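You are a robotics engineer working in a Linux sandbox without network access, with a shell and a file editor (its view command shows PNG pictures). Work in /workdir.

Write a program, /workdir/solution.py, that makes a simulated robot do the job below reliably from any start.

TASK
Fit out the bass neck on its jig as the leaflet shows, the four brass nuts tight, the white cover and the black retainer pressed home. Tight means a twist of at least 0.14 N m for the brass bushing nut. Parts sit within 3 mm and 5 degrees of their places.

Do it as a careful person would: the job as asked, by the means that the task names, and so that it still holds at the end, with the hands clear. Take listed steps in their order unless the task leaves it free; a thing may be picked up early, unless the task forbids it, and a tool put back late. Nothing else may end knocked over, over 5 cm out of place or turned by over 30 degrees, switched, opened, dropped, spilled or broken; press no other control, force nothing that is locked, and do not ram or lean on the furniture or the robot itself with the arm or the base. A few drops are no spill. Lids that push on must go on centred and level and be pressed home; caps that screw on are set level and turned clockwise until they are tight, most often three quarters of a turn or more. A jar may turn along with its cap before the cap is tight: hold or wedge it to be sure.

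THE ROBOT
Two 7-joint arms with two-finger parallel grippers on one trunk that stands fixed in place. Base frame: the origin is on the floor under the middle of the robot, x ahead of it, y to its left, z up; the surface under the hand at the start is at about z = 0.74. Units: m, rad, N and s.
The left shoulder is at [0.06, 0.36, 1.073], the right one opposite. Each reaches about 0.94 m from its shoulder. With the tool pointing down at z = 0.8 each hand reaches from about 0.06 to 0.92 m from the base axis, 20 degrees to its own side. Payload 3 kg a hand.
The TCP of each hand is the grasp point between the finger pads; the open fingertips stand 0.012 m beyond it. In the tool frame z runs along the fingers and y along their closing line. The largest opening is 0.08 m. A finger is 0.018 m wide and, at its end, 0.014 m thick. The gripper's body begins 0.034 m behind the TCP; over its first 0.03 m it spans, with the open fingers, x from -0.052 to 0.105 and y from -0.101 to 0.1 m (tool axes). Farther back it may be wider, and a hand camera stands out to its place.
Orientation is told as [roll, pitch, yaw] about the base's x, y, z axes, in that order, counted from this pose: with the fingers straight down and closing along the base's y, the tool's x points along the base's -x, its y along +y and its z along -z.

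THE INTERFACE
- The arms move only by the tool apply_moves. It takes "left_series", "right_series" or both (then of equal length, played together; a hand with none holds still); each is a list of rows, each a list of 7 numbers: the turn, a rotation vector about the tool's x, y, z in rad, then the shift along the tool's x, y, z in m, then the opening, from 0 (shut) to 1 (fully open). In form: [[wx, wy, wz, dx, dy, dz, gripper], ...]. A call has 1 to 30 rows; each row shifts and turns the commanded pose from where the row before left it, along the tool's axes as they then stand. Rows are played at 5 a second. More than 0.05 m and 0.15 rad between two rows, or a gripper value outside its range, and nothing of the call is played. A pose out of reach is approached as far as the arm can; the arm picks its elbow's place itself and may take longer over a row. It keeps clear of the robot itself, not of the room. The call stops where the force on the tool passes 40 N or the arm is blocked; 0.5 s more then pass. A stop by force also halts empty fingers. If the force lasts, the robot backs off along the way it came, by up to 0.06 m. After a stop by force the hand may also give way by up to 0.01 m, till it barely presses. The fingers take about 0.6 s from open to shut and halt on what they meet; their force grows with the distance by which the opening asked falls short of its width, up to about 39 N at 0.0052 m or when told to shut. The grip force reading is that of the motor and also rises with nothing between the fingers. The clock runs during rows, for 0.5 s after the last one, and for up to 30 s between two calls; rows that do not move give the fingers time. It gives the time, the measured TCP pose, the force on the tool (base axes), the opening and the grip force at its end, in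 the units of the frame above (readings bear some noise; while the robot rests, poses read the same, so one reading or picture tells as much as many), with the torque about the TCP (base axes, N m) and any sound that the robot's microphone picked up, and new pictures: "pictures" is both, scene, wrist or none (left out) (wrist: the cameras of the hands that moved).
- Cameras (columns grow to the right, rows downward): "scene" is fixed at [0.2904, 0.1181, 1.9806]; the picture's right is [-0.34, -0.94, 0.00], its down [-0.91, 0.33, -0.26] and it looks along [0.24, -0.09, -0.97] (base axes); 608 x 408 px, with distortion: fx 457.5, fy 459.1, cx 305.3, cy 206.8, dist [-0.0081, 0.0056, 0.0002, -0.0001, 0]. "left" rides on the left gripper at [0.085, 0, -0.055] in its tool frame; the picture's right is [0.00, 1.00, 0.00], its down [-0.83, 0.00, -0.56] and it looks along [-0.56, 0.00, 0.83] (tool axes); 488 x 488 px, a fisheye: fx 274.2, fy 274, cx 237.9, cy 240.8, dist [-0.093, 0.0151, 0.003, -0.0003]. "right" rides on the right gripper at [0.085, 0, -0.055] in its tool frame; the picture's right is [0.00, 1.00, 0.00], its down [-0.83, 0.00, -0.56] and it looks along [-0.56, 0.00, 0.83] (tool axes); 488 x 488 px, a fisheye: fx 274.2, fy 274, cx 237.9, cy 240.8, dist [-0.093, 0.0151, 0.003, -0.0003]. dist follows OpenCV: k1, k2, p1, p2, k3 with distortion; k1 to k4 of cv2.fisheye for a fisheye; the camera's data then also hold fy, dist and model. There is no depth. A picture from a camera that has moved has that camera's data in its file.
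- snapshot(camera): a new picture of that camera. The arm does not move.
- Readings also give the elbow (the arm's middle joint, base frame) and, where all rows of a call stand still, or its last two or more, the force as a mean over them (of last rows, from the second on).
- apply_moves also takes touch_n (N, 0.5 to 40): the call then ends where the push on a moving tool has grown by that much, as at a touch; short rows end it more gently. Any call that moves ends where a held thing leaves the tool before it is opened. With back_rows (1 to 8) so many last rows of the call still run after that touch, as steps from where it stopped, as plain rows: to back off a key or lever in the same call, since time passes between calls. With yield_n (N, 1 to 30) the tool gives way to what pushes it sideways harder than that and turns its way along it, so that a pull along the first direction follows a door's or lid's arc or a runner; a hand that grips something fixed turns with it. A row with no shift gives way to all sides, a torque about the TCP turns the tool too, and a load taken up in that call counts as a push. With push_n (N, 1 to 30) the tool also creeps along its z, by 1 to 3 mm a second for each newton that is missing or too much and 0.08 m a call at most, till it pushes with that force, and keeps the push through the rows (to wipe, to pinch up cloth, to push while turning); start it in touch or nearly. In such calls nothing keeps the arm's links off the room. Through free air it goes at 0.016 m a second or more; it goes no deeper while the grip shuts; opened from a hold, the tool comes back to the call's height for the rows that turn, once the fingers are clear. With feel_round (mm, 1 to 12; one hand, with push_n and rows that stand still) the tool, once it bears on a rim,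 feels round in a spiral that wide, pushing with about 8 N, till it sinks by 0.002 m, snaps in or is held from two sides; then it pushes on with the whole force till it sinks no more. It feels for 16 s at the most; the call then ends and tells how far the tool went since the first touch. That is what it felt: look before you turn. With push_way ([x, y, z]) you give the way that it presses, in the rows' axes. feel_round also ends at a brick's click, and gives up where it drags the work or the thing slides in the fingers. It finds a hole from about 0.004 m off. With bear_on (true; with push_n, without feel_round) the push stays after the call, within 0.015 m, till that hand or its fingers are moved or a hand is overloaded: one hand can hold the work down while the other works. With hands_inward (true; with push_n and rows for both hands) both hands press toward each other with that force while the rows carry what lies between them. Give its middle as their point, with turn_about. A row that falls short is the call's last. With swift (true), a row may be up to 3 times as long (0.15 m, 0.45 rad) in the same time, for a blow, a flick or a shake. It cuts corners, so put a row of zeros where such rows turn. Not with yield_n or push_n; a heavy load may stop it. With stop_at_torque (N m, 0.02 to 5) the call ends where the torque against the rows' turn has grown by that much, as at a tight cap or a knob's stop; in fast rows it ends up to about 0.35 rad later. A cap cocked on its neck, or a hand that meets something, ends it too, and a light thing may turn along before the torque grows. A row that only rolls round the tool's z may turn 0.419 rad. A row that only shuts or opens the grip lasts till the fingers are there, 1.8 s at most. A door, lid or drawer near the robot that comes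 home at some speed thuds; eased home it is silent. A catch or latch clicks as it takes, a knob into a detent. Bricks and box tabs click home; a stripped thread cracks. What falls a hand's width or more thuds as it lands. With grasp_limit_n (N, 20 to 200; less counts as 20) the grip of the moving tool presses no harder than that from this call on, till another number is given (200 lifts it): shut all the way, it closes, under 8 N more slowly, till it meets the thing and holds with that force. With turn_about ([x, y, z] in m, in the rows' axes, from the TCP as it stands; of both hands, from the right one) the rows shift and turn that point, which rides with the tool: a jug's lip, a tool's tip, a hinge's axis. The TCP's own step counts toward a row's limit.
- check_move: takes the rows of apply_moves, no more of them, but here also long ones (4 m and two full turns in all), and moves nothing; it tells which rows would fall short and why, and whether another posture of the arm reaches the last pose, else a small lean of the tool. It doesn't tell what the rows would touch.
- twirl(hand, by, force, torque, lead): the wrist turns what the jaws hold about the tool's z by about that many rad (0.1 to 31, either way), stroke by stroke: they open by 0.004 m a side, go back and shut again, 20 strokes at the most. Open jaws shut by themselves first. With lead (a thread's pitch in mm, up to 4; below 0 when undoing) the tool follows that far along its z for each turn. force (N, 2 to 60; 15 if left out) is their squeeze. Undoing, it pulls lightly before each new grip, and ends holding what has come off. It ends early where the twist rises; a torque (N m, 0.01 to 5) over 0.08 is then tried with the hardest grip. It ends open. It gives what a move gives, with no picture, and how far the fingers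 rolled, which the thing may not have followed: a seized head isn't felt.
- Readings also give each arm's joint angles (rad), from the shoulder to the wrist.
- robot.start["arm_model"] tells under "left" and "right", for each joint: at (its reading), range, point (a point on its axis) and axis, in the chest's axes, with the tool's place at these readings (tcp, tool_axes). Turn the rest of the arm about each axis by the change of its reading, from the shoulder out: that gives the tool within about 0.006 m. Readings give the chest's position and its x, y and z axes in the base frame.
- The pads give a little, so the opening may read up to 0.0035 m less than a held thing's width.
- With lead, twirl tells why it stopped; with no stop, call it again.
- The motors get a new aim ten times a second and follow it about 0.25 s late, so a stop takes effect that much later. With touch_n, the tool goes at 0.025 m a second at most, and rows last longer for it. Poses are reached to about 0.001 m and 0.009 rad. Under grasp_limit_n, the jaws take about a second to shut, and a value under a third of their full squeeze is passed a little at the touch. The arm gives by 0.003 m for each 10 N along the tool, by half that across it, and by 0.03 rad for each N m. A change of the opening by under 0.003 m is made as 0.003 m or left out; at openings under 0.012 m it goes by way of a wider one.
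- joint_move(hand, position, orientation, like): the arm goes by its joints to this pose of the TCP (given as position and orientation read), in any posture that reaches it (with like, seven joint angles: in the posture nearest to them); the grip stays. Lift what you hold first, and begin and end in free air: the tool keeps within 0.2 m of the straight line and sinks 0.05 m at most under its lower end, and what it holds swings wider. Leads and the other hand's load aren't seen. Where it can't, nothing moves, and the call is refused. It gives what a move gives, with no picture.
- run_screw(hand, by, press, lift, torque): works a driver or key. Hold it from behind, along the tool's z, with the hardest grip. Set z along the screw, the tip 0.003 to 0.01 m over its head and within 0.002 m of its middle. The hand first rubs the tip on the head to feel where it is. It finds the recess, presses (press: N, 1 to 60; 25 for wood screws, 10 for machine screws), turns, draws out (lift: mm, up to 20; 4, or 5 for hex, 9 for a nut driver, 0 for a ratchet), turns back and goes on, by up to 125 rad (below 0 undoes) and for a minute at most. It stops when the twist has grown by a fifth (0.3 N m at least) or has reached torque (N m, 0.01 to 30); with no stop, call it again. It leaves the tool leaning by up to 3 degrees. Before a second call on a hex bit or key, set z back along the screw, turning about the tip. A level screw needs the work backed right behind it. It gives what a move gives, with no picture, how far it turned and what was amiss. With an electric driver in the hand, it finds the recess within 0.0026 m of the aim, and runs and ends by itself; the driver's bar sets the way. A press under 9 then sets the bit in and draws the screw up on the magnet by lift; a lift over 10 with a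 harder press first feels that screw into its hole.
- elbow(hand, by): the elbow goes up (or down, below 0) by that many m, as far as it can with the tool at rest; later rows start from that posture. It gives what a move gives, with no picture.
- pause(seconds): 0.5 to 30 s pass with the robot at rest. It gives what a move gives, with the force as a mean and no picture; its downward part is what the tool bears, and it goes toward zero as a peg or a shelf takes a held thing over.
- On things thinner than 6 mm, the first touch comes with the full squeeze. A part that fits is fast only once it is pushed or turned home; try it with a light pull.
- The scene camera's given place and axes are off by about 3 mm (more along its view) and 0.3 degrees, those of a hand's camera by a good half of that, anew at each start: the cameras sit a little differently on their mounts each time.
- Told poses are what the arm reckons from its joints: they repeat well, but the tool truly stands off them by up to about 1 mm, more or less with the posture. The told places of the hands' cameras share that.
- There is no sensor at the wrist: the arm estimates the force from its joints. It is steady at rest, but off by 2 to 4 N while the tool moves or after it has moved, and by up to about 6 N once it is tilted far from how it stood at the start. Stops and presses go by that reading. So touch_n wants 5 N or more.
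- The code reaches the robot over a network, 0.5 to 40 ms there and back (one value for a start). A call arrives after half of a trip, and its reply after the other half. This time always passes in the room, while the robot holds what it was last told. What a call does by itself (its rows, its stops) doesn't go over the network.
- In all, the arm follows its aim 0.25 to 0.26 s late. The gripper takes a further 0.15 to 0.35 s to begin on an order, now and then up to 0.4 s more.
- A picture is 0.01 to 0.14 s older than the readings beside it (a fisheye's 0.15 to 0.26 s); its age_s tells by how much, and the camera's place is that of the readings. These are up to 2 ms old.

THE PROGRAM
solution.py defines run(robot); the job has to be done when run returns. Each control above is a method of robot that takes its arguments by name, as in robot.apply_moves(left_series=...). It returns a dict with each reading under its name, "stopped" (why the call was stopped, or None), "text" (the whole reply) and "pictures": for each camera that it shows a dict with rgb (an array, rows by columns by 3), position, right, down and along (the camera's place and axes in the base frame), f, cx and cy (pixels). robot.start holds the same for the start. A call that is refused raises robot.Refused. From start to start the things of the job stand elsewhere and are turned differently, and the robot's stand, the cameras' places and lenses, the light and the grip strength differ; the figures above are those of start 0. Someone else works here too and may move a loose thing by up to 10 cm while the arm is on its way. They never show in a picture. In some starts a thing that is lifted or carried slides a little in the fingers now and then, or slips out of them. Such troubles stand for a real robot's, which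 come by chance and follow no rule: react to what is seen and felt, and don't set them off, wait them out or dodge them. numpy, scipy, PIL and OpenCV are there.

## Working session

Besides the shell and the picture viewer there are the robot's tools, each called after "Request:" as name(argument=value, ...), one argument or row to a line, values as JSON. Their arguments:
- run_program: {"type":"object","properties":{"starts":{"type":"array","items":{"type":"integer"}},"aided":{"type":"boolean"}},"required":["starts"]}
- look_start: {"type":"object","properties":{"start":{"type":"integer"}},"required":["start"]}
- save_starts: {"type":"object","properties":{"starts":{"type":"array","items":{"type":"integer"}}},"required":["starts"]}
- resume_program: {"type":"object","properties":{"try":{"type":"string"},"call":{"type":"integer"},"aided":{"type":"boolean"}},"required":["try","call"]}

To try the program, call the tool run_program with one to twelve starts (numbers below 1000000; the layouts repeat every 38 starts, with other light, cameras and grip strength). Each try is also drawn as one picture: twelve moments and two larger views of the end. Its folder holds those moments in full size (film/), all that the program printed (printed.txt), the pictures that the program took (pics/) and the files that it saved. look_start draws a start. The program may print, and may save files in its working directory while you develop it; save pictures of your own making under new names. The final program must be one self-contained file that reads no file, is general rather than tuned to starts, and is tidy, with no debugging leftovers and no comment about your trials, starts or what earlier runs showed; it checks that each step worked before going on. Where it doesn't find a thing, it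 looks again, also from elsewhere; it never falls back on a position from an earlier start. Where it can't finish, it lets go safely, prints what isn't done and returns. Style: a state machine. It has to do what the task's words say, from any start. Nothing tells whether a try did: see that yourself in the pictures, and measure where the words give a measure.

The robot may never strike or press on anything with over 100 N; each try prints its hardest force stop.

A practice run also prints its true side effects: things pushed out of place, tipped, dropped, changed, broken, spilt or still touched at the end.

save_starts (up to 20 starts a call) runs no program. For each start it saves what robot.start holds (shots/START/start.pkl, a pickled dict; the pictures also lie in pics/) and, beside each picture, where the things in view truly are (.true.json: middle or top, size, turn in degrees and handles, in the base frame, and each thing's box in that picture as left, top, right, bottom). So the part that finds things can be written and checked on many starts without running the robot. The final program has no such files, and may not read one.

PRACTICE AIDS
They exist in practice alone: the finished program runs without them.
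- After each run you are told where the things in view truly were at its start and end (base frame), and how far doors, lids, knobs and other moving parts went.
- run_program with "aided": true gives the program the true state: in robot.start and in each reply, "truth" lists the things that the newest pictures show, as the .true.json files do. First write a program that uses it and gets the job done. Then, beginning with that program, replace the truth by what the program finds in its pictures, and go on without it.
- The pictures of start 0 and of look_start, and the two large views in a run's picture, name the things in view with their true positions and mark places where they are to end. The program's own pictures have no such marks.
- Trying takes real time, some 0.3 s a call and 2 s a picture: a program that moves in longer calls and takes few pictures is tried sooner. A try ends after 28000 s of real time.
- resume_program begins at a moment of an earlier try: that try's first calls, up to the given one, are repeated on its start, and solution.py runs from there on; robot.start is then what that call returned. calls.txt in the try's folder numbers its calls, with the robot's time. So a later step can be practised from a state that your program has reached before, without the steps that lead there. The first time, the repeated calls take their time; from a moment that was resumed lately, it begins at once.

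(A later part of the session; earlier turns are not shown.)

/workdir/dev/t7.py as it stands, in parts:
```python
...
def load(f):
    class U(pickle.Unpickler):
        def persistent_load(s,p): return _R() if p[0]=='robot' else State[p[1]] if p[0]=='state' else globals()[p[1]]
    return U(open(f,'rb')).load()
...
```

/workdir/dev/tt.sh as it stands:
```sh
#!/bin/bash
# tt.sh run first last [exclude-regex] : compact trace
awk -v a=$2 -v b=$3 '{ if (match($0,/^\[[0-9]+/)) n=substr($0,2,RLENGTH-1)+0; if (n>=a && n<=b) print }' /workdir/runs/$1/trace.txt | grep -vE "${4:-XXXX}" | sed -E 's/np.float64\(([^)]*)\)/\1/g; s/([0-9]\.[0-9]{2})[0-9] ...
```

Request:
run_program(
  starts=[71,73,75,76,77,79,84,87],
)

```text
start 71: the program ran to its end; ended at 3031 s after 2872 calls; force stops 0; side effects: none; picture: runs/029_start71/film.png
truly, at the start (base frame, m): machine head middle [0.602, -0.01, 0.767], turned -4.0 degrees; machine head middle [0.51, -0.021, 0.767], turned -51.0 degrees; machine head middle [0.59, -0.132, 0.767], turned -171.0 degrees; machine head middle [0.518, -0.169, 0.767], turned -179.0 degrees; bass neck middle [0.532, 0.432, 0.753], turned -88.0 degrees; headstock washer middle [0.691, -0.047, 0.757], turned -94.0 degrees; headstock washer middle [0.688, -0.099, 0.757], turned -94.0 degrees; headstock washer middle [0.685, -0.151, 0.757], turned -94.0 degrees; headstock washer middle [0.682, -0.202, 0.757], turned -94.0 degrees; bone string nut middle [0.54, -0.259, 0.746], turned -111.0 degrees; brass bushing nut middle [0.619, -0.266, 0.744], turned -159.0 degrees; brass bushing nut middle [0.624, 0.098, 0.744], turned 104.0 degrees; brass bushing nut middle [0.671, -0.296, 0.744], turned 7.0 degrees; brass bushing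 nut middle [0.524, -0.093, 0.744], turned -40.0 degrees; truss rod cover middle [0.748, -0.031, 0.753], turned -9.0 degrees; round string retainer middle [0.825, -0.085, 0.758], turned 154.0 degrees
truly, at the end (base frame, m): machine head middle [0.669, 0.155, 0.797], turned 90.0 degrees; machine head middle [0.762, 0.155, 0.797], turned -90.0 degrees; machine head middle [0.669, 0.09, 0.797], turned 90.0 degrees; machine head middle [0.762, 0.09, 0.797], turned -90.0 degrees; bass neck middle [0.716, 0.416, 0.797], turned -90.0 degrees; headstock washer middle [0.692, 0.155, 0.8], turned -59.0 degrees; headstock washer middle [0.74, 0.09, 0.8], turned -147.0 degrees; headstock washer middle [0.74, 0.155, 0.8], turned -129.0 degrees; headstock washer middle [0.692, 0.09, 0.8], turned -44.0 degrees; bone string nut middle [0.54, -0.259, 0.746], turned -111.0 degrees; brass bushing nut middle [0.619, -0.266, 0.744], turned -159.0 degrees; brass bushing nut middle [0.493, -0.303, 0.744], turned 30.0 degrees; brass bushing nut middle [0.671, -0.296, 0.744], turned 7.0 degrees; brass bushing nut middle [0.739, 0.09, 0.81], turned 9.0 degrees; truss rod cover middle [0.748, -0.031, 0.753], turned -9.0 degrees; round string retainer middle [0.825, -0.085, 0.758], turned 154.0 degrees
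RECOVER {'NUTS': 1} [2872 t=3031] real 7232

start 73: the program ran to its end; ended at 4155 s after 1467 calls; force stops 0; side effects: none; picture: runs/029_start73/film.png
truly, at the start (base frame, m): machine head middle [0.523, -0.22, 0.767], turned -64.0 degrees; machine head middle [0.657, -0.421, 0.767], turned 25.0 degrees; machine head middle [0.535, -0.135, 0.767], turned -156.0 degrees; machine head middle [0.56, -0.344, 0.767], turned -85.0 degrees; bass neck middle [0.523, 0.307, 0.753], turned -87.0 degrees; headstock washer middle [0.675, -0.177, 0.757], turned -90.0 degrees; headstock washer middle [0.675, -0.229, 0.757], turned -90.0 degrees; headstock washer middle [0.675, -0.281, 0.757], turned -90.0 degrees; headstock washer middle [0.675, -0.333, 0.757], turned -90.0 degrees; bone string nut middle [0.81, 0.115, 0.746], turned 19.0 degrees; brass bushing nut middle [0.882, -0.348, 0.744], turned -89.0 degrees; brass bushing nut middle [0.6, -0.162, 0.744], turned -56.0 degrees; brass bushing nut middle [0.875, -0.221, 0.744], turned 149.0 degrees; brass bushing nut middle [0.858, -0.388, 0.744], turned -140.0 degrees; truss rod cover middle [0.924, -0.229, 0.745], turned 177.0 degrees; round string retainer middle [0.783, -0.364, 0.758], turned -74.0 degrees
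truly, at the end (base frame, m): machine head middle [0.669, 0.005, 0.797], turned 90.0 degrees; machine head middle [0.762, 0.005, 0.797], turned -91.0 degrees; machine head middle [0.762, -0.06, 0.797], turned -90.0 degrees; machine head middle [0.668, -0.06, 0.797], turned 89.0 degrees; bass neck middle [0.716, 0.266, 0.797], turned -90.0 degrees; headstock washer middle [0.691, -0.06, 0.8], turned -24.0 degrees; headstock washer middle [0.74, 0.005, 0.8], turned -37.0 degrees; headstock washer middle [0.692, 0.005, 0.8], turned -40.0 degrees; bone string nut middle [0.717, 0.087, 0.811], turned -90.0 degrees; brass bushing nut middle [0.739, 0.005, 0.804], turned -43.0 degrees; brass bushing nut middle [0.739, -0.06, 0.804], turned -167.0 degrees; brass bushing nut middle [0.691, 0.005, 0.804], turned 153.0 degrees; brass bushing nut middle [0.691, -0.06, 0.804], turned -115.0 degrees; round string retainer middle [0.715, -0.027, 0.8], turned -45.0 degrees
STUCK {'COVER': 11} [1467 t=4155] real 6754

start 75: the program ran to its end; ended at 1310 s after 735 calls; force stops 0; side effects: none; picture: runs/029_start75/film.png
truly, at the start (base frame, m): machine head middle [0.455, -0.088, 0.767], turned 166.0 degrees; machine head middle [0.696, -0.28, 0.767], turned -150.0 degrees; machine head middle [0.521, -0.333, 0.767], turned 74.0 degrees; machine head middle [0.599, -0.267, 0.767], turned -162.0 degrees; bass neck middle [0.453, 0.377, 0.753], turned -89.0 degrees; headstock washer middle [0.587, -0.014, 0.757], turned -93.0 degrees; headstock washer middle [0.584, -0.066, 0.757], turned -93.0 degrees; headstock washer middle [0.581, -0.118, 0.757], turned -93.0 degrees; headstock washer middle [0.578, -0.169, 0.757], turned -93.0 degrees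; bone string nut middle [0.476, -0.235, 0.746], turned -162.0 degrees; brass bushing nut middle [0.883, -0.154, 0.744], turned 84.0 degrees; brass bushing nut middle [0.631, -0.028, 0.752], turned -139.0 degrees; brass bushing nut middle [0.528, -0.184, 0.744], turned 9.0 degrees; brass bushing nut middle [0.691, 0.01, 0.752], turned 128.0 degrees; truss rod cover middle [0.4, -0.175, 0.745], turned -76.0 degrees; round string retainer middle [0.685, 0.095, 0.75], turned 7.0 degrees
truly, at the end (base frame, m): machine head middle [0.568, 0.155, 0.797], turned 90.0 degrees; machine head middle [0.662, 0.09, 0.797], turned -90.0 degrees; machine head middle [0.661, 0.155, 0.797], turned -90.0 degrees; machine head middle [0.569, 0.09, 0.797], turned 90.0 degrees; bass neck middle [0.615, 0.416, 0.797], turned -90.0 degrees; headstock washer middle [0.591, 0.155, 0.8], turned -113.0 degrees; headstock washer middle [0.639, 0.09, 0.8], turned -21.0 degrees; headstock washer middle [0.591, 0.09, 0.8], turned -7.0 degrees; headstock washer middle [0.638, 0.155, 0.8], turned -27.0 degrees; bone string nut middle [0.614, 0.237, 0.811], turned -90.0 degrees; brass bushing nut middle [0.591, 0.155, 0.804], turned 91.0 degrees; brass bushing nut middle [0.639, 0.09, 0.804], turned -149.0 degrees; brass bushing nut middle [0.591, 0.09, 0.804], turned 91.0 degrees; brass bushing nut middle [0.639, 0.155, 0.804], turned 90.0 degrees; truss rod cover middle [0.615, 0.199, 0.798], turned -90.0 degrees; round string retainer middle [0.615, 0.122, 0.8], turned 98.0 degrees
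DONE {'WASHERS': 1, 'COVER': 2} [735 t=1310] real 2418

start 76: the program ran to its end; ended at 1426 s after 881 calls; force stops 0; side effects: none; picture: runs/029_start76/film.png
truly, at the start (base frame, m): machine head middle [0.501, -0.208, 0.767], turned -87.0 degrees; machine head middle [0.472, -0.301, 0.767], turned -86.0 degrees; machine head middle [0.5, -0.118, 0.767], turned 25.0 degrees; machine head middle [0.538, -0.465, 0.767], turned -166.0 degrees; bass neck middle [0.479, 0.312, 0.753], turned -92.0 degrees; headstock washer middle [0.646, -0.203, 0.757], turned -102.0 degrees; headstock washer middle [0.635, -0.254, 0.757], turned -102.0 degrees; headstock washer middle [0.624, -0.305, 0.757], turned -102.0 degrees; headstock washer middle [0.614, -0.356, 0.757], turned -102.0 degrees; bone string nut middle [0.787, -0.286, 0.75], turned -128.0 degrees; brass bushing nut middle [0.425, -0.097, 0.744], turned 16.0 degrees; brass bushing nut middle [0.49, -0.345, 0.744], turned -77.0 degrees; brass bushing nut middle [0.565, -0.137, 0.744], turned 156.0 degrees; brass bushing nut middle [0.71, -0.13, 0.744], turned 101.0 degrees; truss rod cover middle [0.753, 0.073, 0.745], turned 38.0 degrees; round string retainer middle [0.741, 0.016, 0.75], turned -149.0 degrees
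truly, at the end (base frame, m): machine head middle [0.618, -0.06, 0.797], turned 90.0 degrees; machine head middle [0.712, 0.005, 0.797], turned -90.0 degrees; machine head middle [0.712, -0.06, 0.797], turned -91.0 degrees; machine head middle [0.618, 0.006, 0.797], turned 88.0 degrees; bass neck middle [0.665, 0.266, 0.797], turned -90.0 degrees; bone string nut middle [0.665, 0.087, 0.811], turned -90.0 degrees; brass bushing nut middle [0.689, 0.005, 0.804], turned -44.0 degrees; brass bushing nut middle [0.641, -0.06, 0.804], turned -102.0 degrees; brass bushing nut middle [0.689, -0.06, 0.804], turned 139.0 degrees; brass bushing nut middle [0.641, 0.005, 0.804], turned 17.0 degrees; truss rod cover middle [0.665, 0.049, 0.798], turned -89.0 degrees; round string retainer middle [0.665, -0.028, 0.8], turned -74.0 degrees
DONE {'WASHERS': 3} [881 t=1426] real 2676

start 77: the program ran to its end; ended at 3137 s after 969 calls; force stops 0; side effects: nk tuner3 on the floor; picture: runs/029_start77/film.png
truly, at the start (base frame, m): machine head middle [0.446, -0.379, 0.767], turned 128.0 degrees; machine head middle [0.585, -0.342, 0.767], turned 117.0 degrees; machine head middle [0.468, -0.198, 0.767], turned 79.0 degrees; machine head middle [0.473, -0.281, 0.767], turned -89.0 degrees; bass neck middle [0.494, 0.391, 0.753], turned -91.0 degrees; headstock washer middle [0.625, -0.077, 0.757], turned -90.0 degrees; headstock washer middle [0.625, -0.129, 0.757], turned -90.0 degrees; headstock washer middle [0.625, -0.181, 0.757], turned -90.0 degrees; headstock washer middle [0.625, -0.233, 0.757], turned -90.0 degrees; bone string nut middle [0.572, -0.288, 0.746], turned -96.0 degrees; brass bushing nut middle [0.822, -0.157, 0.744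], turned -180.0 degrees; brass bushing nut middle [0.812, -0.281, 0.744], turned -40.0 degrees; brass bushing nut middle [0.567, -0.199, 0.744], turned -23.0 degrees; brass bushing nut middle [0.446, -0.028, 0.744], turned 99.0 degrees; truss rod cover middle [0.514, -0.138, 0.745], turned 128.0 degrees; round string retainer middle [0.551, -0.014, 0.75], turned 117.0 degrees
truly, at the end (base frame, m): machine head middle [0.712, 0.105, 0.797], turned -90.0 degrees; machine head middle [0.619, 0.04, 0.797], turned 90.0 degrees; machine head middle [0.711, 0.041, 0.797], turned -90.0 degrees; machine head middle [0.011, -0.539, 0.011], turned 180.0 degrees; bass neck middle [0.494, 0.391, 0.753], turned -91.0 degrees; headstock washer middle [0.625, -0.077, 0.757], turned -90.0 degrees; headstock washer middle [0.625, -0.129, 0.757], turned -90.0 degrees; headstock washer middle [0.625, -0.181, 0.757], turned -90.0 degrees; headstock washer middle [0.625, -0.233, 0.757], turned -90.0 degrees; bone string nut middle [0.572, -0.288, 0.746], turned -96.0 degrees; brass bushing nut middle [0.822, -0.157, 0.744], turned -180.0 degrees; brass bushing nut middle [0.812, -0.281, 0.744], turned -40.0 degrees; brass bushing nut middle [0.567, -0.199, 0.744], turned -23.0 degrees; brass bushing nut middle [0.446, -0.028, 0.744], turned 99.0 degrees; truss rod cover middle [0.514, -0.138, 0.745], turned 128.0 degrees; round string retainer middle [0.551, -0.014, 0.75], turned 117.0 degrees
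STUCK {'MACHINE_HEADS': 11} [969 t=3137] real 4487

start 79: the program ran to its end; ended at 3014 s after 1287 calls; force stops 0; side effects: none; picture: runs/029_start79/film.png
truly, at the start (base frame, m): machine head middle [0.463, -0.238, 0.767], turned 167.0 degrees; machine head middle [0.666, -0.523, 0.767], turned 160.0 degrees; machine head middle [0.494, -0.368, 0.767], turned -100.0 degrees; machine head middle [0.512, -0.5, 0.767], turned 119.0 degrees; bass neck middle [0.524, 0.213, 0.753], turned -87.0 degrees; headstock washer middle [0.625, -0.215, 0.757], turned -93.0 degrees; headstock washer middle [0.622, -0.267, 0.757], turned -93.0 degrees; headstock washer middle [0.62, -0.318, 0.757], turned -93.0 degrees; headstock washer middle [0.618, -0.37, 0.757], turned -93.0 degrees; bone string nut middle [0.599, -0.472, 0.746], turned 143.0 degrees; brass bushing nut middle [0.417, -0.114, 0.744], turned -175.0 degrees; brass bushing nut middle [0.764, -0.316, 0.75], turned -44.0 degrees; brass bushing nut middle [0.552, -0.432, 0.744], turned -171.0 degrees; brass bushing nut middle [0.5, -0.426, 0.744], turned -7.0 degrees; truss rod cover middle [0.747, -0.137, 0.745], turned -62.0 degrees; round string retainer middle [0.413, -0.294, 0.75], turned -158.0 degrees
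truly, at the end (base frame, m): machine head middle [0.712, -0.044, 0.797], turned -90.0 degrees; machine head middle [0.619, -0.045, 0.797], turned 90.0 degrees; machine head middle [0.712, -0.11, 0.797], turned -90.0 degrees; machine head middle [0.619, -0.11, 0.797], turned 90.0 degrees; bass neck middle [0.664, 0.217, 0.797], turned -90.0 degrees; headstock washer middle [0.631, -0.22, 0.759], turned 15.0 degrees; headstock washer middle [0.689, -0.11, 0.8], turned -42.0 degrees; headstock washer middle [0.642, -0.11, 0.8], turned -37.0 degrees; headstock washer middle [0.689, -0.045, 0.8], turned 8.0 degrees; bone string nut middle [0.599, -0.472, 0.746], turned 143.0 degrees; brass bushing nut middle [0.417, -0.114, 0.744], turned -175.0 degrees; brass bushing nut middle [0.804, -0.277, 0.748], turned -50.0 degrees; brass bushing nut middle [0.552, -0.432, 0.744], turned -171.0 degrees; brass bushing nut middle [0.5, -0.426, 0.744], turned -7.0 degrees; truss rod cover middle [0.441, -0.055, 0.745], turned -30.0 degrees; round string retainer middle [0.413, -0.294, 0.75], turned -158.0 degrees
STUCK {'WASHERS': 11} [1287 t=3014] real 4427

start 84: the program ran to its end; ended at 1049 s after 632 calls; force stops 0; side effects: none; picture: runs/029_start84/film.png
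truly, at the start (base frame, m): machine head middle [0.424, -0.22, 0.767], turned 79.0 degrees; machine head middle [0.436, -0.341, 0.767], turned 80.0 degrees; machine head middle [0.408, -0.278, 0.767], turned -102.0 degrees; machine head middle [0.511, -0.349, 0.767], turned -11.0 degrees; bass neck middle [0.456, 0.257, 0.753], turned -86.0 degrees; headstock washer middle [0.595, -0.156, 0.757], turned -89.0 degrees; headstock washer middle [0.595, -0.208, 0.757], turned -89.0 degrees; headstock washer middle [0.596, -0.26, 0.757], turned -89.0 degrees; headstock washer middle [0.597, -0.312, 0.757], turned -89.0 degrees; bone string nut middle [0.728, -0.453, 0.746], turned 64.0 degrees; brass bushing nut middle [0.522, -0.154, 0.744], turned 156.0 degrees; brass bushing nut middle [0.721, -0.062, 0.744], turned 156.0 degrees; brass bushing nut middle [0.679, -0.136, 0.752], turned -83.0 degrees; brass bushing nut middle [0.52, -0.428, 0.744], turned -87.0 degrees; truss rod cover middle [0.514, -0.217, 0.745], turned 46.0 degrees; round string retainer middle [0.818, -0.353, 0.75], turned -28.0 degrees
truly, at the end (base frame, m): machine head middle [0.568, 0.005, 0.797], turned 89.0 degrees; machine head middle [0.568, -0.06, 0.797], turned 89.0 degrees; machine head middle [0.661, 0.005, 0.797], turned -90.0 degrees; machine head middle [0.662, -0.06, 0.797], turned -90.0 degrees; bass neck middle [0.614, 0.266, 0.797], turned -90.0 degrees; headstock washer middle [0.591, 0.005, 0.8], turned -83.0 degrees; headstock washer middle [0.639, 0.006, 0.8], turned -84.0 degrees; headstock washer middle [0.639, -0.06, 0.8], turned -33.0 degrees; headstock washer middle [0.591, -0.06, 0.8], turned -41.0 degrees; bone string nut middle [0.614, 0.087, 0.811],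 turned 91.0 degrees; brass bushing nut middle [0.639, -0.06, 0.804], turned 137.0 degrees; brass bushing nut middle [0.591, 0.005, 0.804], turned -161.0 degrees; brass bushing nut middle [0.639, 0.005, 0.804], turned -165.0 degrees; brass bushing nut middle [0.591, -0.06, 0.804], turned -105.0 degrees; truss rod cover middle [0.615, 0.049, 0.798], turned -88.0 degrees; round string retainer middle [0.615, -0.028, 0.8], turned 1.0 degrees
DONE {} [632 t=1049] real 2045

start 87: the program ran to its end; ended at 3220 s after 2984 calls; force stops 0; side effects: none; picture: runs/029_start87/film.png
truly, at the start (base frame, m): machine head middle [0.537, -0.159, 0.767], turned 178.0 degrees; machine head middle [0.493, -0.42, 0.767], turned 133.0 degrees; machine head middle [0.498, -0.295, 0.767], turned 139.0 degrees; machine head middle [0.714, -0.468, 0.767], turned 88.0 degrees; bass neck middle [0.477, 0.306, 0.753], turned -91.0 degrees; headstock washer middle [0.612, -0.192, 0.757], turned -87.0 degrees; headstock washer middle [0.615, -0.244, 0.757], turned -87.0 degrees; headstock washer middle [0.618, -0.296, 0.757], turned -87.0 degrees; headstock washer middle [0.62, -0.348, 0.757], turned -87.0 degrees; bone string nut middle [0.558, -0.082, 0.746], turned -143.0 degrees; brass bushing nut middle [0.559, -0.034, 0.744], turned -151.0 degrees; brass bushing nut middle [0.436, -0.297, 0.744], turned -71.0 degrees; brass bushing nut middle [0.737, -0.296, 0.752], turned 130.0 degrees; brass bushing nut middle [0.795, 0.055, 0.744], turned 97.0 degrees; truss rod cover middle [0.822, -0.374, 0.745], turned -77.0 degrees; round string retainer middle [0.782, -0.041, 0.75], turned -133.0 degrees
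truly, at the end (base frame, m): machine head middle [0.618, 0.006, 0.797], turned 90.0 degrees; machine head middle [0.712, 0.005, 0.797], turned -90.0 degrees; machine head middle [0.711, -0.06, 0.797], turned -90.0 degrees; machine head middle [0.618, -0.059, 0.797], turned 89.0 degrees; bass neck middle [0.665, 0.266, 0.797], turned -90.0 degrees; headstock washer middle [0.688, -0.06, 0.8], turned -15.0 degrees; headstock washer middle [0.641, -0.06, 0.8], turned -32.0 degrees; headstock washer middle [0.64, 0.006, 0.8], turned -35.0 degrees; headstock washer middle [0.688, 0.005, 0.8], turned -31.0 degrees; bone string nut middle [0.558, -0.082, 0.746], turned -143.0 degrees; brass bushing nut middle [0.689, -0.06, 0.804], turned -102.0 degrees; brass bushing nut middle [0.689, 0.005, 0.804], turned -102.0 degrees; brass bushing nut middle [0.641, -0.06, 0.804], turned 77.0 degrees; brass bushing nut middle [0.641, 0.006, 0.81], turned -126.0 degrees; truss rod cover middle [0.822, -0.374, 0.745], turned -77.0 degrees; round string retainer middle [0.782, -0.041, 0.75], turned -133.0 degrees
NUTS {'MACHINE_HEADS': 1} [2984 t=3220] real 8519
```

```bash
cd /workdir; dev/tt.sh 029_start71 0 3000 "sure|inhand|drift|seen_in|anchor|grasp|insert|stroke|neck|found" | tail -n +12 | head -30; dev/tt.sh 029_start71 0 3000 | grep stroke | awk 'NR<=14 || NR%25==0' | cut -c1-150
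```

```text
[85] STATE CLEAR real 371
[85] MOVE nut [623 98 744] spot right>right cost 0.1 lean 0,0 w19 p0.0
[102] examine nut [492.13 -302.74 739.94] [-0.31 0.17 150.17] -> ['[492.56 -303.19 739.99] [-0.31 0.17 150.32]']
[103] STATE MACHINE_HEADS real 428
[103] MOVE MH [516 -169 767] seat left>left cost 0.9 lean 0,0 w14 p0.0
[120] MOVE MH [589 -132 767] seat right>right cost 0.4 lean 1,0 w14 p0.0
[135] MOVE MH [509 -21 767] seat left>left cost 0.9 lean 0,0 w14 p0.0
[152] MOVE MH [601 -10 767] seat left>left cost 0.9 lean 0,0 w14 p0.0
[175] STATE NECK real 614
[205] STATE WASHERS real 694
[205] MOVE washer [688 -99 757] seat left>left cost 1.1 lean 5,5 w23 p0.0
[222] MOVE washer [681 -203 757] seat right>right cost 0.3 lean 0,0 w23 p0.0
[236] MOVE washer [684 -151 757] seat left>left cost 1.9 lean 15,15 w23 p0.3
[255] MOVE washer [691 -47 757] seat right>right cost 2.2 lean 15,15 w23 p0.3
[281] STATE NUTS real 868
[281] MOVE nut [523 -94 745] seat right>right cost 0.8 lean 15,15 w19 p0.0
[296] STATE NUTS real 905
[490] UNWIND left [-0.546 -0.524 0.009 2.646 0.003 1.019 -0.539]
[496] STATE NUTS real 1308
[496] MOVE nut [738 90 811] seat left>left cost 0.9 lean 1,0 w19 p0.0
[514] STATE NUTS real 1347
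[2865] UNWIND left [-0.55 -0.522 0.016 2.644 0.007 1.021 -0.539]
NUTS: a nut is not down tight
[2871] STATE RECOVER real 7231
[306] stroke h=5.9 z=820.0 w 0.0186->0.0186 j 2.07->2.07 calls 0 T=-0.08 F=[0.7 3.7 1.7] False
[310] stroke h=5.7 z=820.6 w 0.0186->0.0186 j 2.072->2.072 calls 0 T=-0.01 F=[2.5 2.2 2.6] False
[314] stroke h=5.6 z=819.8 w 0.0186->0.0186 j 2.07->2.07 calls 0 T=-0.12 F=[1.3 2 1.4] False
[317] stroke h=5.4 z=819.7 w 0.0186->0.0186 j 2.07->2.07 calls 0 T=-0.03 F=[1 1.8 1.4] False
[320] stroke h=5.2 z=819.7 w 0.0186->0.0186 j 2.068->2.068 calls 0 T=-0.01 F=[1.1 1.8 1.4] False
[323] stroke h=5.1 z=819.7 w 0.0186->0.0186 j 2.068->2.068 calls 0 T=-0.03 F=[1 1.8 1.4] False
[326] stroke h=4.9 z=819.7 w 0.0186->0.0186 j 2.075->2.075 calls 0 T=-0.03 F=[1.2 1.6 1.3] False
[329] stroke h=4.7 z=819.8 w 0.0186->0.0186 j 2.073->2.073 calls 0 T=-0.05 F=[1.1 1.6 1.3] False
[333] stroke h=4.6 z=819.9 w 0.0186->0.0186 j 2.066->2.066 calls 0 T=-0.05 F=[1.6 2.1 1.9] False
[337] stroke h=4.4 z=818.9 w 0.0186->0.0186 j 2.07->2.07 calls 0 T=-0.06 F=[1.5 1.4 2.1] False
[340] stroke h=4.2 z=818.9 w 0.0186->0.0186 j 2.068->2.068 calls 0 T=-0.08 F=[0.7 1.1 1.8] False
[343] stroke h=4.1 z=818.8 w 0.0186->0.0186 j 2.066->2.066 calls 0 T=-0.03 F=[0.4 0.6 1.8] False
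[346] stroke h=3.9 z=818.8 w 0.0186->0.0186 j 2.068->2.068 calls 0 T=-0.01 F=[0.5 0.4 1.7] False
[349] stroke h=3.7 z=818.8 w 0.0186->0.0186 j 2.068->2.068 calls 0 T=-0.03 F=[0.6 0.4 1.7] False
[389] stroke h=1.9 z=817.2 w 0.0186->0.0186 j 2.065->2.065 calls 0 T=-0.04 F=[1.7 1.8 1.7] False
[469] stroke h=0.0 z=814.5 w 0.0186->0.0186 j 2.07->2.07 calls 0 T=-0.33 F=[0.6 0.4 2.1] False
[1431] stroke h=2.9 z=817.4 w 0.0186->0.0186 j -3.639->-3.641 calls 40 T=-0.27 F=[0.9 -2.6 1.3] False
[2513] stroke h=0.0 z=813.9 w 0.0186->0.0186 j -3.643->-3.643 calls 40 T=-0.15 F=[0.3 2.5 1.5] False
```

```bash
cd /workdir && dev/tt.sh 029_start87 0 3000 | grep -E "stroke|MOVE|STATE|^[A-Z]+:" | tail -n +60 | awk 'NR<=24 || NR%30==0' | cut -c1-150
```

```text
[736] stroke h=5.8 z=819.6 w 0.0186->0.0186 j -3.648->-3.648 calls 40 T=0.15 F=[-0.9 0.2 -1.6] False
[779] stroke h=5.6 z=819.6 w 0.0186->0.0186 j -3.648->-3.648 calls 40 T=0.14 F=[-1.2 0.2 -1.6] False
[822] stroke h=5.4 z=819.6 w 0.0186->0.0186 j -3.648->-3.648 calls 40 T=0.15 F=[-1 0.2 -1.6] False
[865] stroke h=5.3 z=819.6 w 0.0186->0.0186 j -3.648->-3.648 calls 40 T=0.14 F=[-1 0.2 -1.8] False
[909] stroke h=5.1 z=818.7 w 0.0186->0.0186 j -3.648->-3.648 calls 40 T=0.21 F=[2.6 1 -1.7] False
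[952] stroke h=4.9 z=818.9 w 0.0186->0.0186 j -3.646->-3.646 calls 40 T=0.12 F=[2.9 -1.3 -0.6] False
[995] stroke h=4.8 z=819.3 w 0.0186->0.0186 j -3.646->-3.646 calls 40 T=0.14 F=[2.8 -1.1 -0.3] False
[1038] stroke h=4.6 z=819.3 w 0.0186->0.0186 j -3.646->-3.644 calls 40 T=0.16 F=[2.7 -1.2 0] False
[1082] stroke h=4.4 z=817.6 w 0.0186->0.0186 j -3.649->-3.649 calls 40 T=0.17 F=[2.1 -0.6 -0.7] False
[1126] stroke h=4.3 z=818.8 w 0.0186->0.0186 j -3.644->-3.644 calls 40 T=0.09 F=[0.2 0.8 -1.3] False
[1170] stroke h=4.1 z=819.0 w 0.0186->0.0186 j -3.643->-3.643 calls 40 T=0.1 F=[3.1 0.6 0.9] False
[1214] stroke h=3.9 z=817.6 w 0.0186->0.0186 j -3.649->-3.649 calls 40 T=0.18 F=[2.5 -0.7 0.3] False
[1258] stroke h=3.8 z=818.3 w 0.0186->0.0186 j -3.644->-3.643 calls 40 T=0.27 F=[1.8 -0.9 0] False
[1302] stroke h=3.6 z=817.4 w 0.0186->0.0186 j -3.644->-3.644 calls 40 T=0.11 F=[4 -1.4 -1.8] False
[1346] stroke h=3.4 z=817.7 w 0.0186->0.0186 j -3.644->-3.644 calls 40 T=0.18 F=[2.8 0.8 0.9] False
[1390] stroke h=3.3 z=817.7 w 0.0186->0.0186 j -3.641->-3.641 calls 40 T=0.11 F=[4 0.3 2.2] False
[1433] stroke h=3.1 z=817.4 w 0.0186->0.0186 j -3.641->-3.641 calls 40 T=0.12 F=[4.7 0.3 0.6] False
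[1476] stroke h=2.9 z=817.4 w 0.0186->0.0186 j -3.641->-3.641 calls 40 T=0.09 F=[4.9 -0.8 0] False
[1520] stroke h=2.8 z=816.8 w 0.0186->0.0186 j -3.641->-3.641 calls 40 T=0.28 F=[3.6 -0.3 -2] False
[1564] stroke h=2.6 z=816.8 w 0.0186->0.0186 j -3.643->-3.643 calls 40 T=0.26 F=[2.5 -2 -0.1] False
[1607] stroke h=2.4 z=816.8 w 0.0186->0.0186 j -3.643->-3.643 calls 40 T=0.16 F=[1.8 -1.4 -0.1] False
[1651] stroke h=2.3 z=816.4 w 0.0186->0.0186 j -3.643->-3.644 calls 40 T=0.11 F=[1.4 -2.1 -0.4] False
[1695] stroke h=2.1 z=816.9 w 0.0186->0.0186 j -3.637->-3.644 calls 40 T=0.15 F=[4.5 -1 -0.5] False
[1739] stroke h=1.9 z=816.0 w 0.0186->0.0186 j -3.646->-3.646 calls 40 T=0.2 F=[4.7 0.1 -1] False
[2003] stroke h=0.9 z=814.9 w 0.0186->0.0186 j -3.649->-3.648 calls 40 T=0.11 F=[0.4 1.6 0.6] False
```

```bash
cd /workdir && sed -n 297,310p runs/029_start71/log.txt | sed -E 's/position=.*joint angles/J/' | cut -c1-420; echo; sed -n 515,528p runs/029_start71/log.txt | sed -E 's/position=.*joint angles/J/'| cut -c1-420; python3 -c "
import pickle
s=pickle.load(open('shots/0/start.pkl','rb'))
for k in ('left','right'): print(s['arm_model'][k]['range'], s['arm_model'][k]['at'])"
```

```text
297 t=568.2 apply_moves {'right_series': '16 rows sum [0.134, 0.2551, 1.0542, 0.5764, -0.3278, -0.2728] g=0.312'} -> stop=None J=[0.18, -0.682, -0.674, 2.637, -0.449, 1.107, -0.161] :: 
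298 t=571.5 apply_moves {'left_series': '13 rows sum [-0.0015, 0.0003, 1.0291, -0.5068, -0.2338, 0.1965] g=0.337'} -> stop=None J=[-0.141, 0.993, 0.737, 1.36, -0.705, 1.058, -0.316] :: 
299 t=572.7 apply_moves {'left_series': '3 rows sum [0.0003, -0.0009, 0.0004, -0.0001, -0.0007, 0.0246] g=0.337'} -> stop=None J=[-0.126, 1.028, 0.712, 1.351, -0.717, 1.026, -0.312] :: 
300 t=574.0 apply_moves {'left_series': '4 rows sum [0.0003, -0.0009, 0.0004, -0.0002, -0.0008, -0.0002] g=0.337'} -> stop=None J=[-0.124, 1.028, 0.71, 1.351, -0.716, 1.026, -0.312] :: 
301 t=575.4 apply_moves {'left_series': '4 rows sum [0.0003, -0.0009, 0.0004, -0.0001, -0.0006, -0.0003] g=0.337'} -> stop=None J=[-0.126, 1.023, 0.71, 1.36, -0.716, 1.025, -0.309] :: 
302 t=576.7 apply_moves {'left_series': '4 rows sum [0.0003, -0.0009, 0.0004, -0.0003, -0.0001, 0.0003] g=0.337'} -> stop=None J=[-0.122, 1.026, 0.709, 1.354, -0.714, 1.025, -0.311] :: 
303 t=578.1 apply_moves {'left_series': '4 rows sum [0.0003, -0.0009, 0.0004, -0.0001, -0.0002, -0.0001] g=0.337'} -> stop=None J=[-0.122, 1.025, 0.709, 1.356, -0.712, 1.025, -0.311] :: 
304 t=579.0 apply_moves {'left_series': '2 rows sum [0.0003, -0.0009, 0.0004, -0.0, 0.0, 0.0081] g=0.337', 'touch_n': 7} -> stop=None J=[-0.122, 1.037, 0.703, 1.356, -0.714, 1.005, -0.312] :: 
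305 t=582.6 apply_moves {'left_series': '8 rows sum [0.0, 0.0, -3.1416, 0.0, 0.0, 0.0] g=0.337'} -> stop=None J=[0.981, 1.133, -0.887, 1.344, 0.915, 1.091, 2.068] :: 
306 t=584.5 apply_moves {'left_series': '1 rows sum [0.0, 0.0, 0.0, 0.0, 0.0, 0.0] g=0.000', 'grasp_limit_n': 27} -> stop=None J=[0.979, 1.133, -0.885, 1.34, 0.913, 1.093, 2.07] :: 
307 t=585.6 apply_moves {'left_series': '1 rows sum [0.0, 0.0, 0.0, 0.0, 0.0, 0.0] g=0.337'} -> stop=None J=[0.979, 1.134, -0.885, 1.339, 0.913, 1.094, 2.073] :: 
308 t=586.4 apply_moves {'left_series': '1 rows sum [0.0034, -0.0016, -0.001, 0.0015, 0.0005, -0.0004] g=0.337'} -> stop=None J=[0.979, 1.133, -0.885, 1.337, 0.911, 1.096, 2.075] :: 
309 t=587.8 apply_moves {'left_series': '13 rows sum [0.0, 0.0, -5.236, 0.0, 0.0, 0.0] g=0.337'} -> stop=None J=[1.147, 1.494, -1.375, 1.302, 1.442, 1.405, 2.075] :: left hand out of reach, approached as far as the arm can: row 1 (row 1: joint 7 at its end (1 is at the shoulder); short by 0.0 m and 0.297 rad)
310 t=589.1 apply_moves {'left_series': '1 rows sum [0.0, 0.0, 0.0, 0.0, 0.0, 0.0] g=0.000', 'grasp_limit_n': 27} -> stop=None J=[1.147, 1.494, -1.377, 1.302, 1.442, 1.403, 2.072] :: 

515 t=815.4 apply_moves {'left_series': '1 rows sum [-0.0134, -0.0035, 0.0135, 0.0009, -0.0001, 0.0106] g=0.337'} -> stop=None J=[0.321, 0.82, 0.079, 1.407, -0.08, 0.915, -0.637] :: 
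516 t=816.5 apply_moves {'left_series': '3 rows sum [0.002, -0.0004, 0.0014, 0.0, 0.0001, 0.0248] g=0.337'} -> stop=None J=[0.321, 0.864, 0.077, 1.4, -0.084, 0.88, -0.635] :: 
517 t=817.5 apply_moves {'left_series': '2 rows sum [0.0012, -0.0004, 0.001, 0.0, 0.0, 0.0077] g=0.337', 'touch_n': 7} -> stop=None J=[0.321, 0.878, 0.077, 1.396, -0.084, 0.871, -0.635] :: 
518 t=819.4 apply_moves {'left_series': '6 rows sum [0.0, 0.0, -2.0944, 0.0, 0.0, 0.0] g=0.337'} -> stop=None J=[0.595, 0.901, -0.284, 1.389, 0.284, 0.888, 1.265] :: 
519 t=820.5 apply_moves {'left_series': '1 rows sum [0.0, 0.0, 0.0, 0.0, 0.0, 0.0] g=0.000', 'grasp_limit_n': 27} -> stop=None J=[0.595, 0.901, -0.284, 1.391, 0.284, 0.888, 1.267] :: 
520 t=821.5 apply_moves {'left_series': '2 rows sum [0.0, 0.0, 0.7599, 0.0, 0.0, 0.0001] g=0.000', 'stop_at_torque': 0.22} -> stop=None J=[0.489, 0.883, -0.143, 1.395, 0.141, 0.873, 0.576] :: 
521 t=822.8 apply_moves {'left_series': '4 rows sum [0.0, 0.0, 1.4509, 0.0, 0.0, 0.0002] g=0.000', 'stop_at_torque': 0.22} -> stop=None J=[0.3, 0.88, 0.101, 1.396, -0.101, 0.867, -0.75] :: 
522 t=824.8 apply_moves {'left_series': '7 rows sum [0.0, 0.0, 2.7769, 0.0, 0.0, 0.0004] g=0.000', 'stop_at_torque': 0.22} -> stop=None J=[-0.044, 0.988, 0.581, 1.365, -0.595, 0.965, -3.285] :: 
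523 t=826.5 apply_moves {'left_series': '13 rows sum [0.0, 0.0, 5.3119, 0.0, 0.0, 0.0008] g=0.000', 'stop_at_torque': 0.22} -> stop=None J=[-0.389, 1.492, 1.37, 1.306, -1.436, 1.398, -3.649] :: left hand out of reach, approached as far as the arm can: row 2 (row 2: joint 7 at its end (1 is at the shoulder); short by 0.0 m and 0.227 rad)
524 t=827.5 apply_moves {'left_series': '2 rows sum [0.0, 0.0, 0.08, 0.0, 0.0, 0.0] g=0.000'} -> stop=None J=[-0.398, 1.552, 1.44, 1.304, -1.515, 1.45, -3.644] :: 
525 t=828.4 apply_moves {'left_series': '2 rows sum [0.0, 0.0, 0.08, 0.0, 0.0, 0.0] g=0.000'} -> stop=None J=[-0.398, 1.552, 1.44, 1.304, -1.515, 1.45, -3.644] :: 
526 t=829.4 apply_moves {'left_series': '2 rows sum [0.0, 0.0, 0.08, 0.0, 0.0, 0.0] g=0.000'} -> stop=None J=[-0.398, 1.552, 1.44, 1.304, -1.515, 1.45, -3.644] :: 
527 t=830.3 apply_moves {'left_series': '2 rows sum [0.0, 0.0, 0.08, 0.0, 0.0, 0.0] g=0.000'} -> stop=None J=[-0.398, 1.552, 1.44, 1.304, -1.515, 1.45, -3.644] :: 
528 t=831.3 apply_moves {'left_series': '2 rows sum [0.0, 0.0, 0.08, 0.0, 0.0, 0.0] g=0.000'} -> stop=None J=[-0.398, 1.552, 1.44, 1.304, -1.515, 1.45, -3.644] :: 
[[-2.86234, 2.86234], [-1.72788, 1.72788], [-2.86234, 2.86234], [0.10472, 3.03687], [-2.86234, 2.86234], [-0.57596, 3.12414], [-3.64774, 2.07694]] [0.47019, -0.01606, 0.15586, 2.23646, 0.00297, 0.92084, 0.625]
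[[-2.86234, 2.86234], [-1.72788, 1.72788], [-2.86234, 2.86234], [0.10472, 3.03687], [-2.86234, 2.86234], [-0.57596, 3.12414], [-3.64774, 2.07694]] [-0.04189, -0.17069, 0.00349, 2.35497, 0.00105, 0.95766, -0.03875]
```

```bash
cd /workdir && n=$(grep -n "j -3.6" runs/029_start87/trace.txt | head -1 | sed -E 's/.*\[([0-9]+) t=.*/\1/'); echo $n; dev/tt.sh 029_start87 $((n-70)) $((n+1)) "sure|inhand|drift" | tail -8; sed -n "$((n-47)),$((n-36))p" runs/029_start87/log.txt | sed -E 's/position=.*joint angles/J/' | cut -c1-400
```

```text
693
[650] stroke h=6.1 z=820.3 w 0.0182->0.0182 j 0.972->-3.648 calls 40 T=0.07 F=[-0.6 2.6 0] False
[693] stroke h=5.9 z=819.6 w 0.0186->0.0186 j -3.646->-3.646 calls 40 T=0.17 F=[-0.3 0.6 -1.6] False
646 t=1048.1 apply_moves {'left_series': '2 rows sum [0.0, 0.0, 0.08, 0.0, 0.0, 0.0] g=0.000'} -> stop=None J=[-0.393, 1.543, 1.45, 1.569, -1.548, 1.456, -3.648] :: 
647 t=1049.0 apply_moves {'left_series': '2 rows sum [0.0, 0.0, 0.08, 0.0, 0.0, 0.0] g=0.000'} -> stop=None J=[-0.393, 1.543, 1.45, 1.569, -1.548, 1.456, -3.648] :: 
648 t=1050.0 apply_moves {'left_series': '2 rows sum [0.0, 0.0, 0.08, 0.0, 0.0, 0.0] g=0.000'} -> stop=None J=[-0.393, 1.543, 1.45, 1.569, -1.548, 1.456, -3.648] :: 
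649 t=1050.9 apply_moves {'left_series': '2 rows sum [0.0, 0.0, 0.08, 0.0, 0.0, 0.0] g=0.000'} -> stop=None J=[-0.393, 1.543, 1.45, 1.569, -1.548, 1.456, -3.648] :: 
650 t=1051.8 apply_moves {'left_series': '2 rows sum [0.0, 0.0, 0.08, 0.0, 0.0, 0.0] g=0.000'} -> stop=None J=[-0.393, 1.543, 1.45, 1.569, -1.548, 1.456, -3.648] :: 
651 t=1053.3 apply_moves {'left_series': '1 rows sum [0.0, 0.0, 0.0, 0.0, 0.0, 0.0] g=0.337'} -> stop=None J=[-0.391, 1.543, 1.449, 1.573, -1.548, 1.454, -3.644] :: 
652 t=1054.0 apply_moves {'left_series': '3 rows sum [0.0, 0.0, 1.0472, 0.0, 0.0, 0.0] g=0.337'} -> stop=None J=[-0.391, 1.543, 1.449, 1.573, -1.548, 1.454, -3.644] :: left hand out of reach, approached as far as the arm can: row 1 (row 1: joint 7 at its end (1 is at the shoulder); short by 0.0 m and 0.349 rad)
653 t=1055.4 apply_moves {'left_series': '1 rows sum [0.0, 0.0, 0.0, 0.0, 0.0, 0.0] g=0.000', 'grasp_limit_n': 27} -> stop=None J=[-0.391, 1.543, 1.449, 1.569, -1.546, 1.456, -3.646] :: 
654 t=1056.1 apply_moves {'left_series': '14 rows sum [0.0, 0.0, 5.6729, 0.0, 0.0, 0.0009] g=0.000', 'stop_at_torque': 0.22} -> stop=None J=[-0.391, 1.543, 1.449, 1.569, -1.546, 1.456, -3.646] :: left hand out of reach, approached as far as the arm can: row 1 (row 1: joint 7 at its end (1 is at the shoulder); short by 0.0 m and 0.401 rad)
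655 t=1057.0 apply_moves {'left_series': '2 rows sum [0.0, 0.0, 0.08, 0.0, 0.0, 0.0] g=0.000'} -> stop=None J=[-0.391, 1.543, 1.449, 1.569, -1.546, 1.456, -3.646] :: 
656 t=1058.0 apply_moves {'left_series': '2 rows sum [0.0, 0.0, 0.08, 0.0, 0.0, 0.0] g=0.000'} -> stop=None J=[-0.391, 1.543, 1.449, 1.569, -1.546, 1.456, -3.646] :: 
657 t=1058.9 apply_moves {'left_series': '2 rows sum [0.0, 0.0, 0.08, 0.0, 0.0, 0.0] g=0.000'} -> stop=None J=[-0.391, 1.543, 1.449, 1.569, -1.546, 1.456, -3.646] :: 
```

```bash
cd /workdir && dev/tt.sh 029_start77 100 200 "anchor|STATE" 170 | head -40
```

```text
[100] sure MH [-0.2 0.1 -0.01] [-0 -0 -0.25] s=0.66 n=242
[103] grasp w 0.0131 want 0.0137 miss [-0.33 0 -0.16]
[106] inhand [-0.1 0.3 3.6] [0.5 -0.8 0.4] s=0.54/0.38 n=181 SLID 0.0128
[106] drift [0.2 -0.46 -0.36] s=0.66 n=250
[112] insert True off [0.16 0.18 0.11] [-0.33 -0.02 0.02]
[115] seen_in MH 1/1 True s=0.57 n=218 tones [0.38 0.12 0.03] off [0 0.1 -0.1] 
[115] MOVE MH [472 -282 767] seat right>right cost 0.3 lean 5,5 w14 p0.0
[117] sure MH [-0.02 -0.27 0.02] [-0 0 -0.12] s=0.61 n=243
[120] grasp w 0.0134 want 0.0137 miss [-0.09 0 -1.77]
MACHINE_HEADS: the MH has slipped out of the fingers
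[131] found in 6s []
[131] search_near [ 0.481 -0.269 0.863] missing {'MH': 1}
[132] MOVE MH [445 -380 767] seat right>right cost 0.4 lean 5,5 w14 p0.0
[134] sure MH [-0.13 0.35 0.02] [-0 0 -0.01] s=0.64 n=249
[137] grasp w 0.0131 want 0.0137 miss [0.19 0 0.38]
[140] inhand [-0.2 -0 -0.1] [-0.5 -0.2 -0.2] s=0.52/0.52 n=172 0.0131
[140] drift [-0.36 0.36 -0.01] s=0.52 n=216
[144] insert True off [0.24 -0.1 -0.22] [0.02 0.06 -0.07]
[147] seen_in MH 1/1 True s=0.50 n=234 tones [0.36 0.13 0.03] off [-0.4 0.4 -0.8] 
[153] seen_in MH 3/3 False s=0.36 n=614 tones [0.06 0.47 0.08] off [6.7 -0.1 -4.8] 
[153] found in 9s []
[153] search_near [0.711 0.105 0.796] missing {'MH': 1}
[161] found in 8s []
[161] search_near [0.764 0.152 0.776] missing {'MH': 1}
[167] found in 8s []
[167] search_near [0.534 0.152 0.776] missing {'MH': 1}
[173] found in 9s []
[173] search_near [ 0.764 -0.078 0.776] missing {'MH': 1}
[179] found in 7s []
[179] search_near [ 0.534 -0.078 0.776] missing {'MH': 1}
[185] found in 6s []
[185] search_near [0.764 0.372 0.776] missing {'MH': 1}
[191] found in 9s []
[191] search_near [0.534 0.372 0.776] missing {'MH': 1}
[198] found in 5s []
[198] search_near [ 0.764 -0.308 0.776] missing {'MH': 1}
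```

```bash
cd /workdir && dev/tt.sh 029_start73 0 2000 "anchor|STATE|stroke" 170 | grep -n -iE "cover|cove'" | head -30
```

```text
1:[37] found in 16s [('mach' [536 -137 767] 0.67 0) ('mach' [561 -345 767] 0.69 0) ('mach' [658 -421 767] 0.68 0) ('mach' [524 -222 767] 0.71 0) ('cove' [925 -230 745] 0.74
125:COVER: no grip serves for the part as it lies
126:[606] examine cover [925.08 -229.88 739.96] [-0 -0 177.28] -> ['[924.11 -230.61 739.88] [-0 -0 177.23]']
129:COVER: no grip serves for the part as it lies
130:[625] examine cover [924.11 -230.61 739.88] [-0 -0 177.23] -> ['[924.08 -230.63 739.84] [-0 -0 177.01]']
133:COVER: no grip serves for the part as it lies
134:[644] examine cover [924.08 -230.63 739.84] [-0 -0 177.01] -> ['[923.85 -230.74 739.83] [-0 -0 176.92]']
138:[658] search_near [ 0.924 -0.231 0.745] missing {'cover': 1}
140:[664] search_near [ 0.816 -0.178 0.776] missing {'cover': 1}
142:[670] search_near [ 0.816 -0.408 0.776] missing {'cover': 1}
143:[677] found in 10s [('cove' [686 -89 804] 0.54 31)]
144:[681] examine cover [688.7 -89.02 799.49] [23.95 -24.8 -89.55] -> ['[691.49 -70.07 811.23] [-88.31 -4.43 145.53]']
146:[681] MOVE cover [687 -70 813] spot right>right cost 2.0 lean 19,45 w22 p0.2
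147:[684] sure cover [-0.01 -0.04 -0.13] [-0.84 -0.5 1.41] s=0.28 n=106
148:COVER: the cover is not where it was
150:[692] search_near [ 0.687 -0.07 0.813] missing {'cover': 1}
152:[705] search_near [ 0.687 -0.07 0.813] missing {'cover': 1}
153:[711] found in 7s [('cove' [745 -36 815] 0.44 146)]
154:[715] examine cover [747.44 -36.34 818.79] [61.52 -133.96 -18.67] -> []
156:[715] search_near [ 0.586 -0.178 0.776] missing {'cover': 1}
158:[721] search_near [0.586 0.052 0.776] missing {'cover': 1}
160:[727] search_near [ 0.816 -0.178 0.776] missing {'cover': 1}
162:[735] seen_in cover 3/3 False s=0.36 n=374 tones [-0.27 0.19 -0.38] off [-0.2 -0.1 2.2] 
163:[735] found in 10s [('cove' [820 -91 745] 0.47 31)]
165:[741] examine cover [822.17 -92.04 740.76] [-27 -18.84 68.02] -> []
166:[741] found in 12s [('cove' [780 -3 766] 0.47 44)]
167:[745] examine cover [777.19 -0.42 762.4] [4.17 46.69 -68.55] -> []
168:[745] found in 15s [('cove' [726 211 818] 0.59 0)]
169:[750] examine cover [725.58 210.94 812.74] [-0 0 -9.85] -> []
170:[750] search_near [0.816 0.052 0.776] missing {'cover': 1}
```

```bash
cd /workdir && dev/tt.sh 029_start79 0 2000 "anchor|STATE|stroke" 150 | awk '/MOVE washer/{f=1} f' | head -64
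```

```text
[365] MOVE washer [625 -266 757] seat right>right cost 0.0 lean 0,0 w23 p0.0
[367] sure washer [0.53 0.22 0.01] [0 -0 -0.05] s=0.67 n=93
[370] grasp w 0.0213 want 0.0226 miss [0.37 0 -0.5]
[373] inhand [0.4 0.1 0.5] [-0.1 -3.7 0] s=0.66/0.58 n=74 SLID 0.0213
[376] insert True off [0.35 0.46 -0.51] [-0.15 0.16 -0.14]
[379] seen_in washer 1/1 True s=0.63 n=63 tones [-0.12 0.06 -0] off [1.4 -1.1 0] 
[379] MOVE washer [627 -214 757] seat right>right cost 0.3 lean 0,0 w23 p0.3
[381] sure washer [-0.77 0.46 -0] [0 -0 0.01] s=0.32 n=94
[386] grasp w 0.0283 want 0.0226 miss None
WASHERS: the fingers did not shut on the washer as they should
[400] found in 6s [('bras' [698 -150 767] 0.45 90) ('wash' [660 -313 757] 0.6 0) ('wash' [673 -364 757] 0.58 0)]
[404] examine nut [693.67 -149.52 767] [126.96 -0.71 126.96] -> ['[693.14 -149.52 766.99] [-125.86 -3.07 -125.86]']
[408] examine washer [660.46 -313.28 756.47] [-0.43 -0.12 173.41] -> ['[659.94 -313.01 756.44] [-0.43 -0.12 173.41]']
[412] examine washer [672.86 -364.05 756.01] [-0 0 -0.1] -> ['[672.62 -363.79 756.6] [-0.29 -0.22 -82.74]']
[412] search_near [ 0.627 -0.214 0.757] missing {}
[419] MOVE washer [654 -369 757] seat right>right cost 0.0 lean 0,0 w23 p0.0
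[421] sure washer [0.79 -0.34 0] [0 -0 -0.07] s=0.32 n=94
[425] grasp w 0.0291 want 0.0226 miss None
WASHERS: the fingers did not shut on the washer as they should
[433] found in 2s []
[433] search_near [ 0.654 -0.369 0.757] missing {'washer': 1}
[440] MOVE washer [660 -313 757] seat right>right cost 0.0 lean 0,0 w23 p0.0
[442] sure washer [-0.3 0.22 0] [-0 -0 -0.07] s=0.64 n=95
[445] grasp w 0.0207 want 0.0226 miss [-0.83 0 -0.43]
[448] inhand [-0.4 0.2 -0.1] [0.3 -0.1 -0] s=0.71/0.71 n=70 0.0207
[455] insert True off [-0 -0.02 -0.76] [-0.14 -0.12 -0.15]
[458] seen_in washer 1/1 True s=0.65 n=68 tones [-0.04 0.06 -0.01] off [2.1 -0.3 1.8] 
[458] MOVE washer [673 -364 757] seat right>right cost 0.1 lean 0,0 w23 p0.0
[460] sure washer [0.08 0.29 0.01] [-0 -0 -0] s=0.65 n=94
[463] grasp w 0.0207 want 0.0226 miss [-0.25 0 -0.97]
[466] inhand [0.2 0.3 0] [0.2 -0.8 -0] s=0.75/0.75 n=70 0.0207
[473] insert True off [0.08 0.32 -0.04] [-0.15 0.13 0.12]
[476] seen_in washer 1/1 True s=0.61 n=67 tones [-0.13 0.07 -0] off [1.7 -0.1 2] 
[482] seen_in washer 3/3 False s=0.40 n=194 tones [-0.36 0.18 -0.25] off [-0.1 -0 1.2] 
[482] found in 6s [('bras' [704 -151 767] 0.48 90)]
[486] examine nut [703.65 -146.7 767.01] [69.31 -69.26 69.31] -> ['[703.62 -146.81 766.99] [69.7 -69.02 69.7]']
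[486] search_near [ 0.69 -0.044 0.803] missing {'washer': 1}
[492] found in 2s []
[492] search_near [0.765 0.003 0.776] missing {'washer': 1}
[498] found in 2s []
[498] search_near [0.535 0.003 0.776] missing {'washer': 1}
[504] found in 3s []
[504] search_near [ 0.765 -0.227 0.776] missing {'washer': 1}
[510] found in 2s []
[510] search_near [ 0.535 -0.227 0.776] missing {'washer': 1}
[517] found in 3s []
[517] search_near [0.765 0.223 0.776] missing {'washer': 1}
[523] found in 3s []
[523] search_near [0.535 0.223 0.776] missing {'washer': 1}
[530] found in 2s []
[530] search_near [ 0.765 -0.457 0.776] missing {'washer': 1}
[537] found in 2s []
[537] search_near [ 0.535 -0.457 0.776] missing {'washer': 1}
[544] found in 3s []
[544] search_near [0.765 0.443 0.776] missing {'washer': 1}
[550] found in 3s []
[550] search_near [0.535 0.443 0.776] missing {'washer': 1}
WASHERS: a washer is nowhere to be seen
[558] seen_in washer 3/3 False s=0.38 n=192 tones [-0.15 0.2 -0.28] off [-0.2 0.1 1.6] 
[558] found in 3s []
[558] search_near [ 0.689 -0.044 0.799] missing {'washer': 1}
[571] seen_in washer 3/3 False s=0.41 n=204 tones [-0.05 0.19 -0.23] off [-0.1 -0.9 2] 
[571] found in 6s [('bras' [607 -138 767] 0.53 90)]
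[575] examine nut [602.94 -138.42 767] [-125.49 -3.85 -125.49] -> []
```

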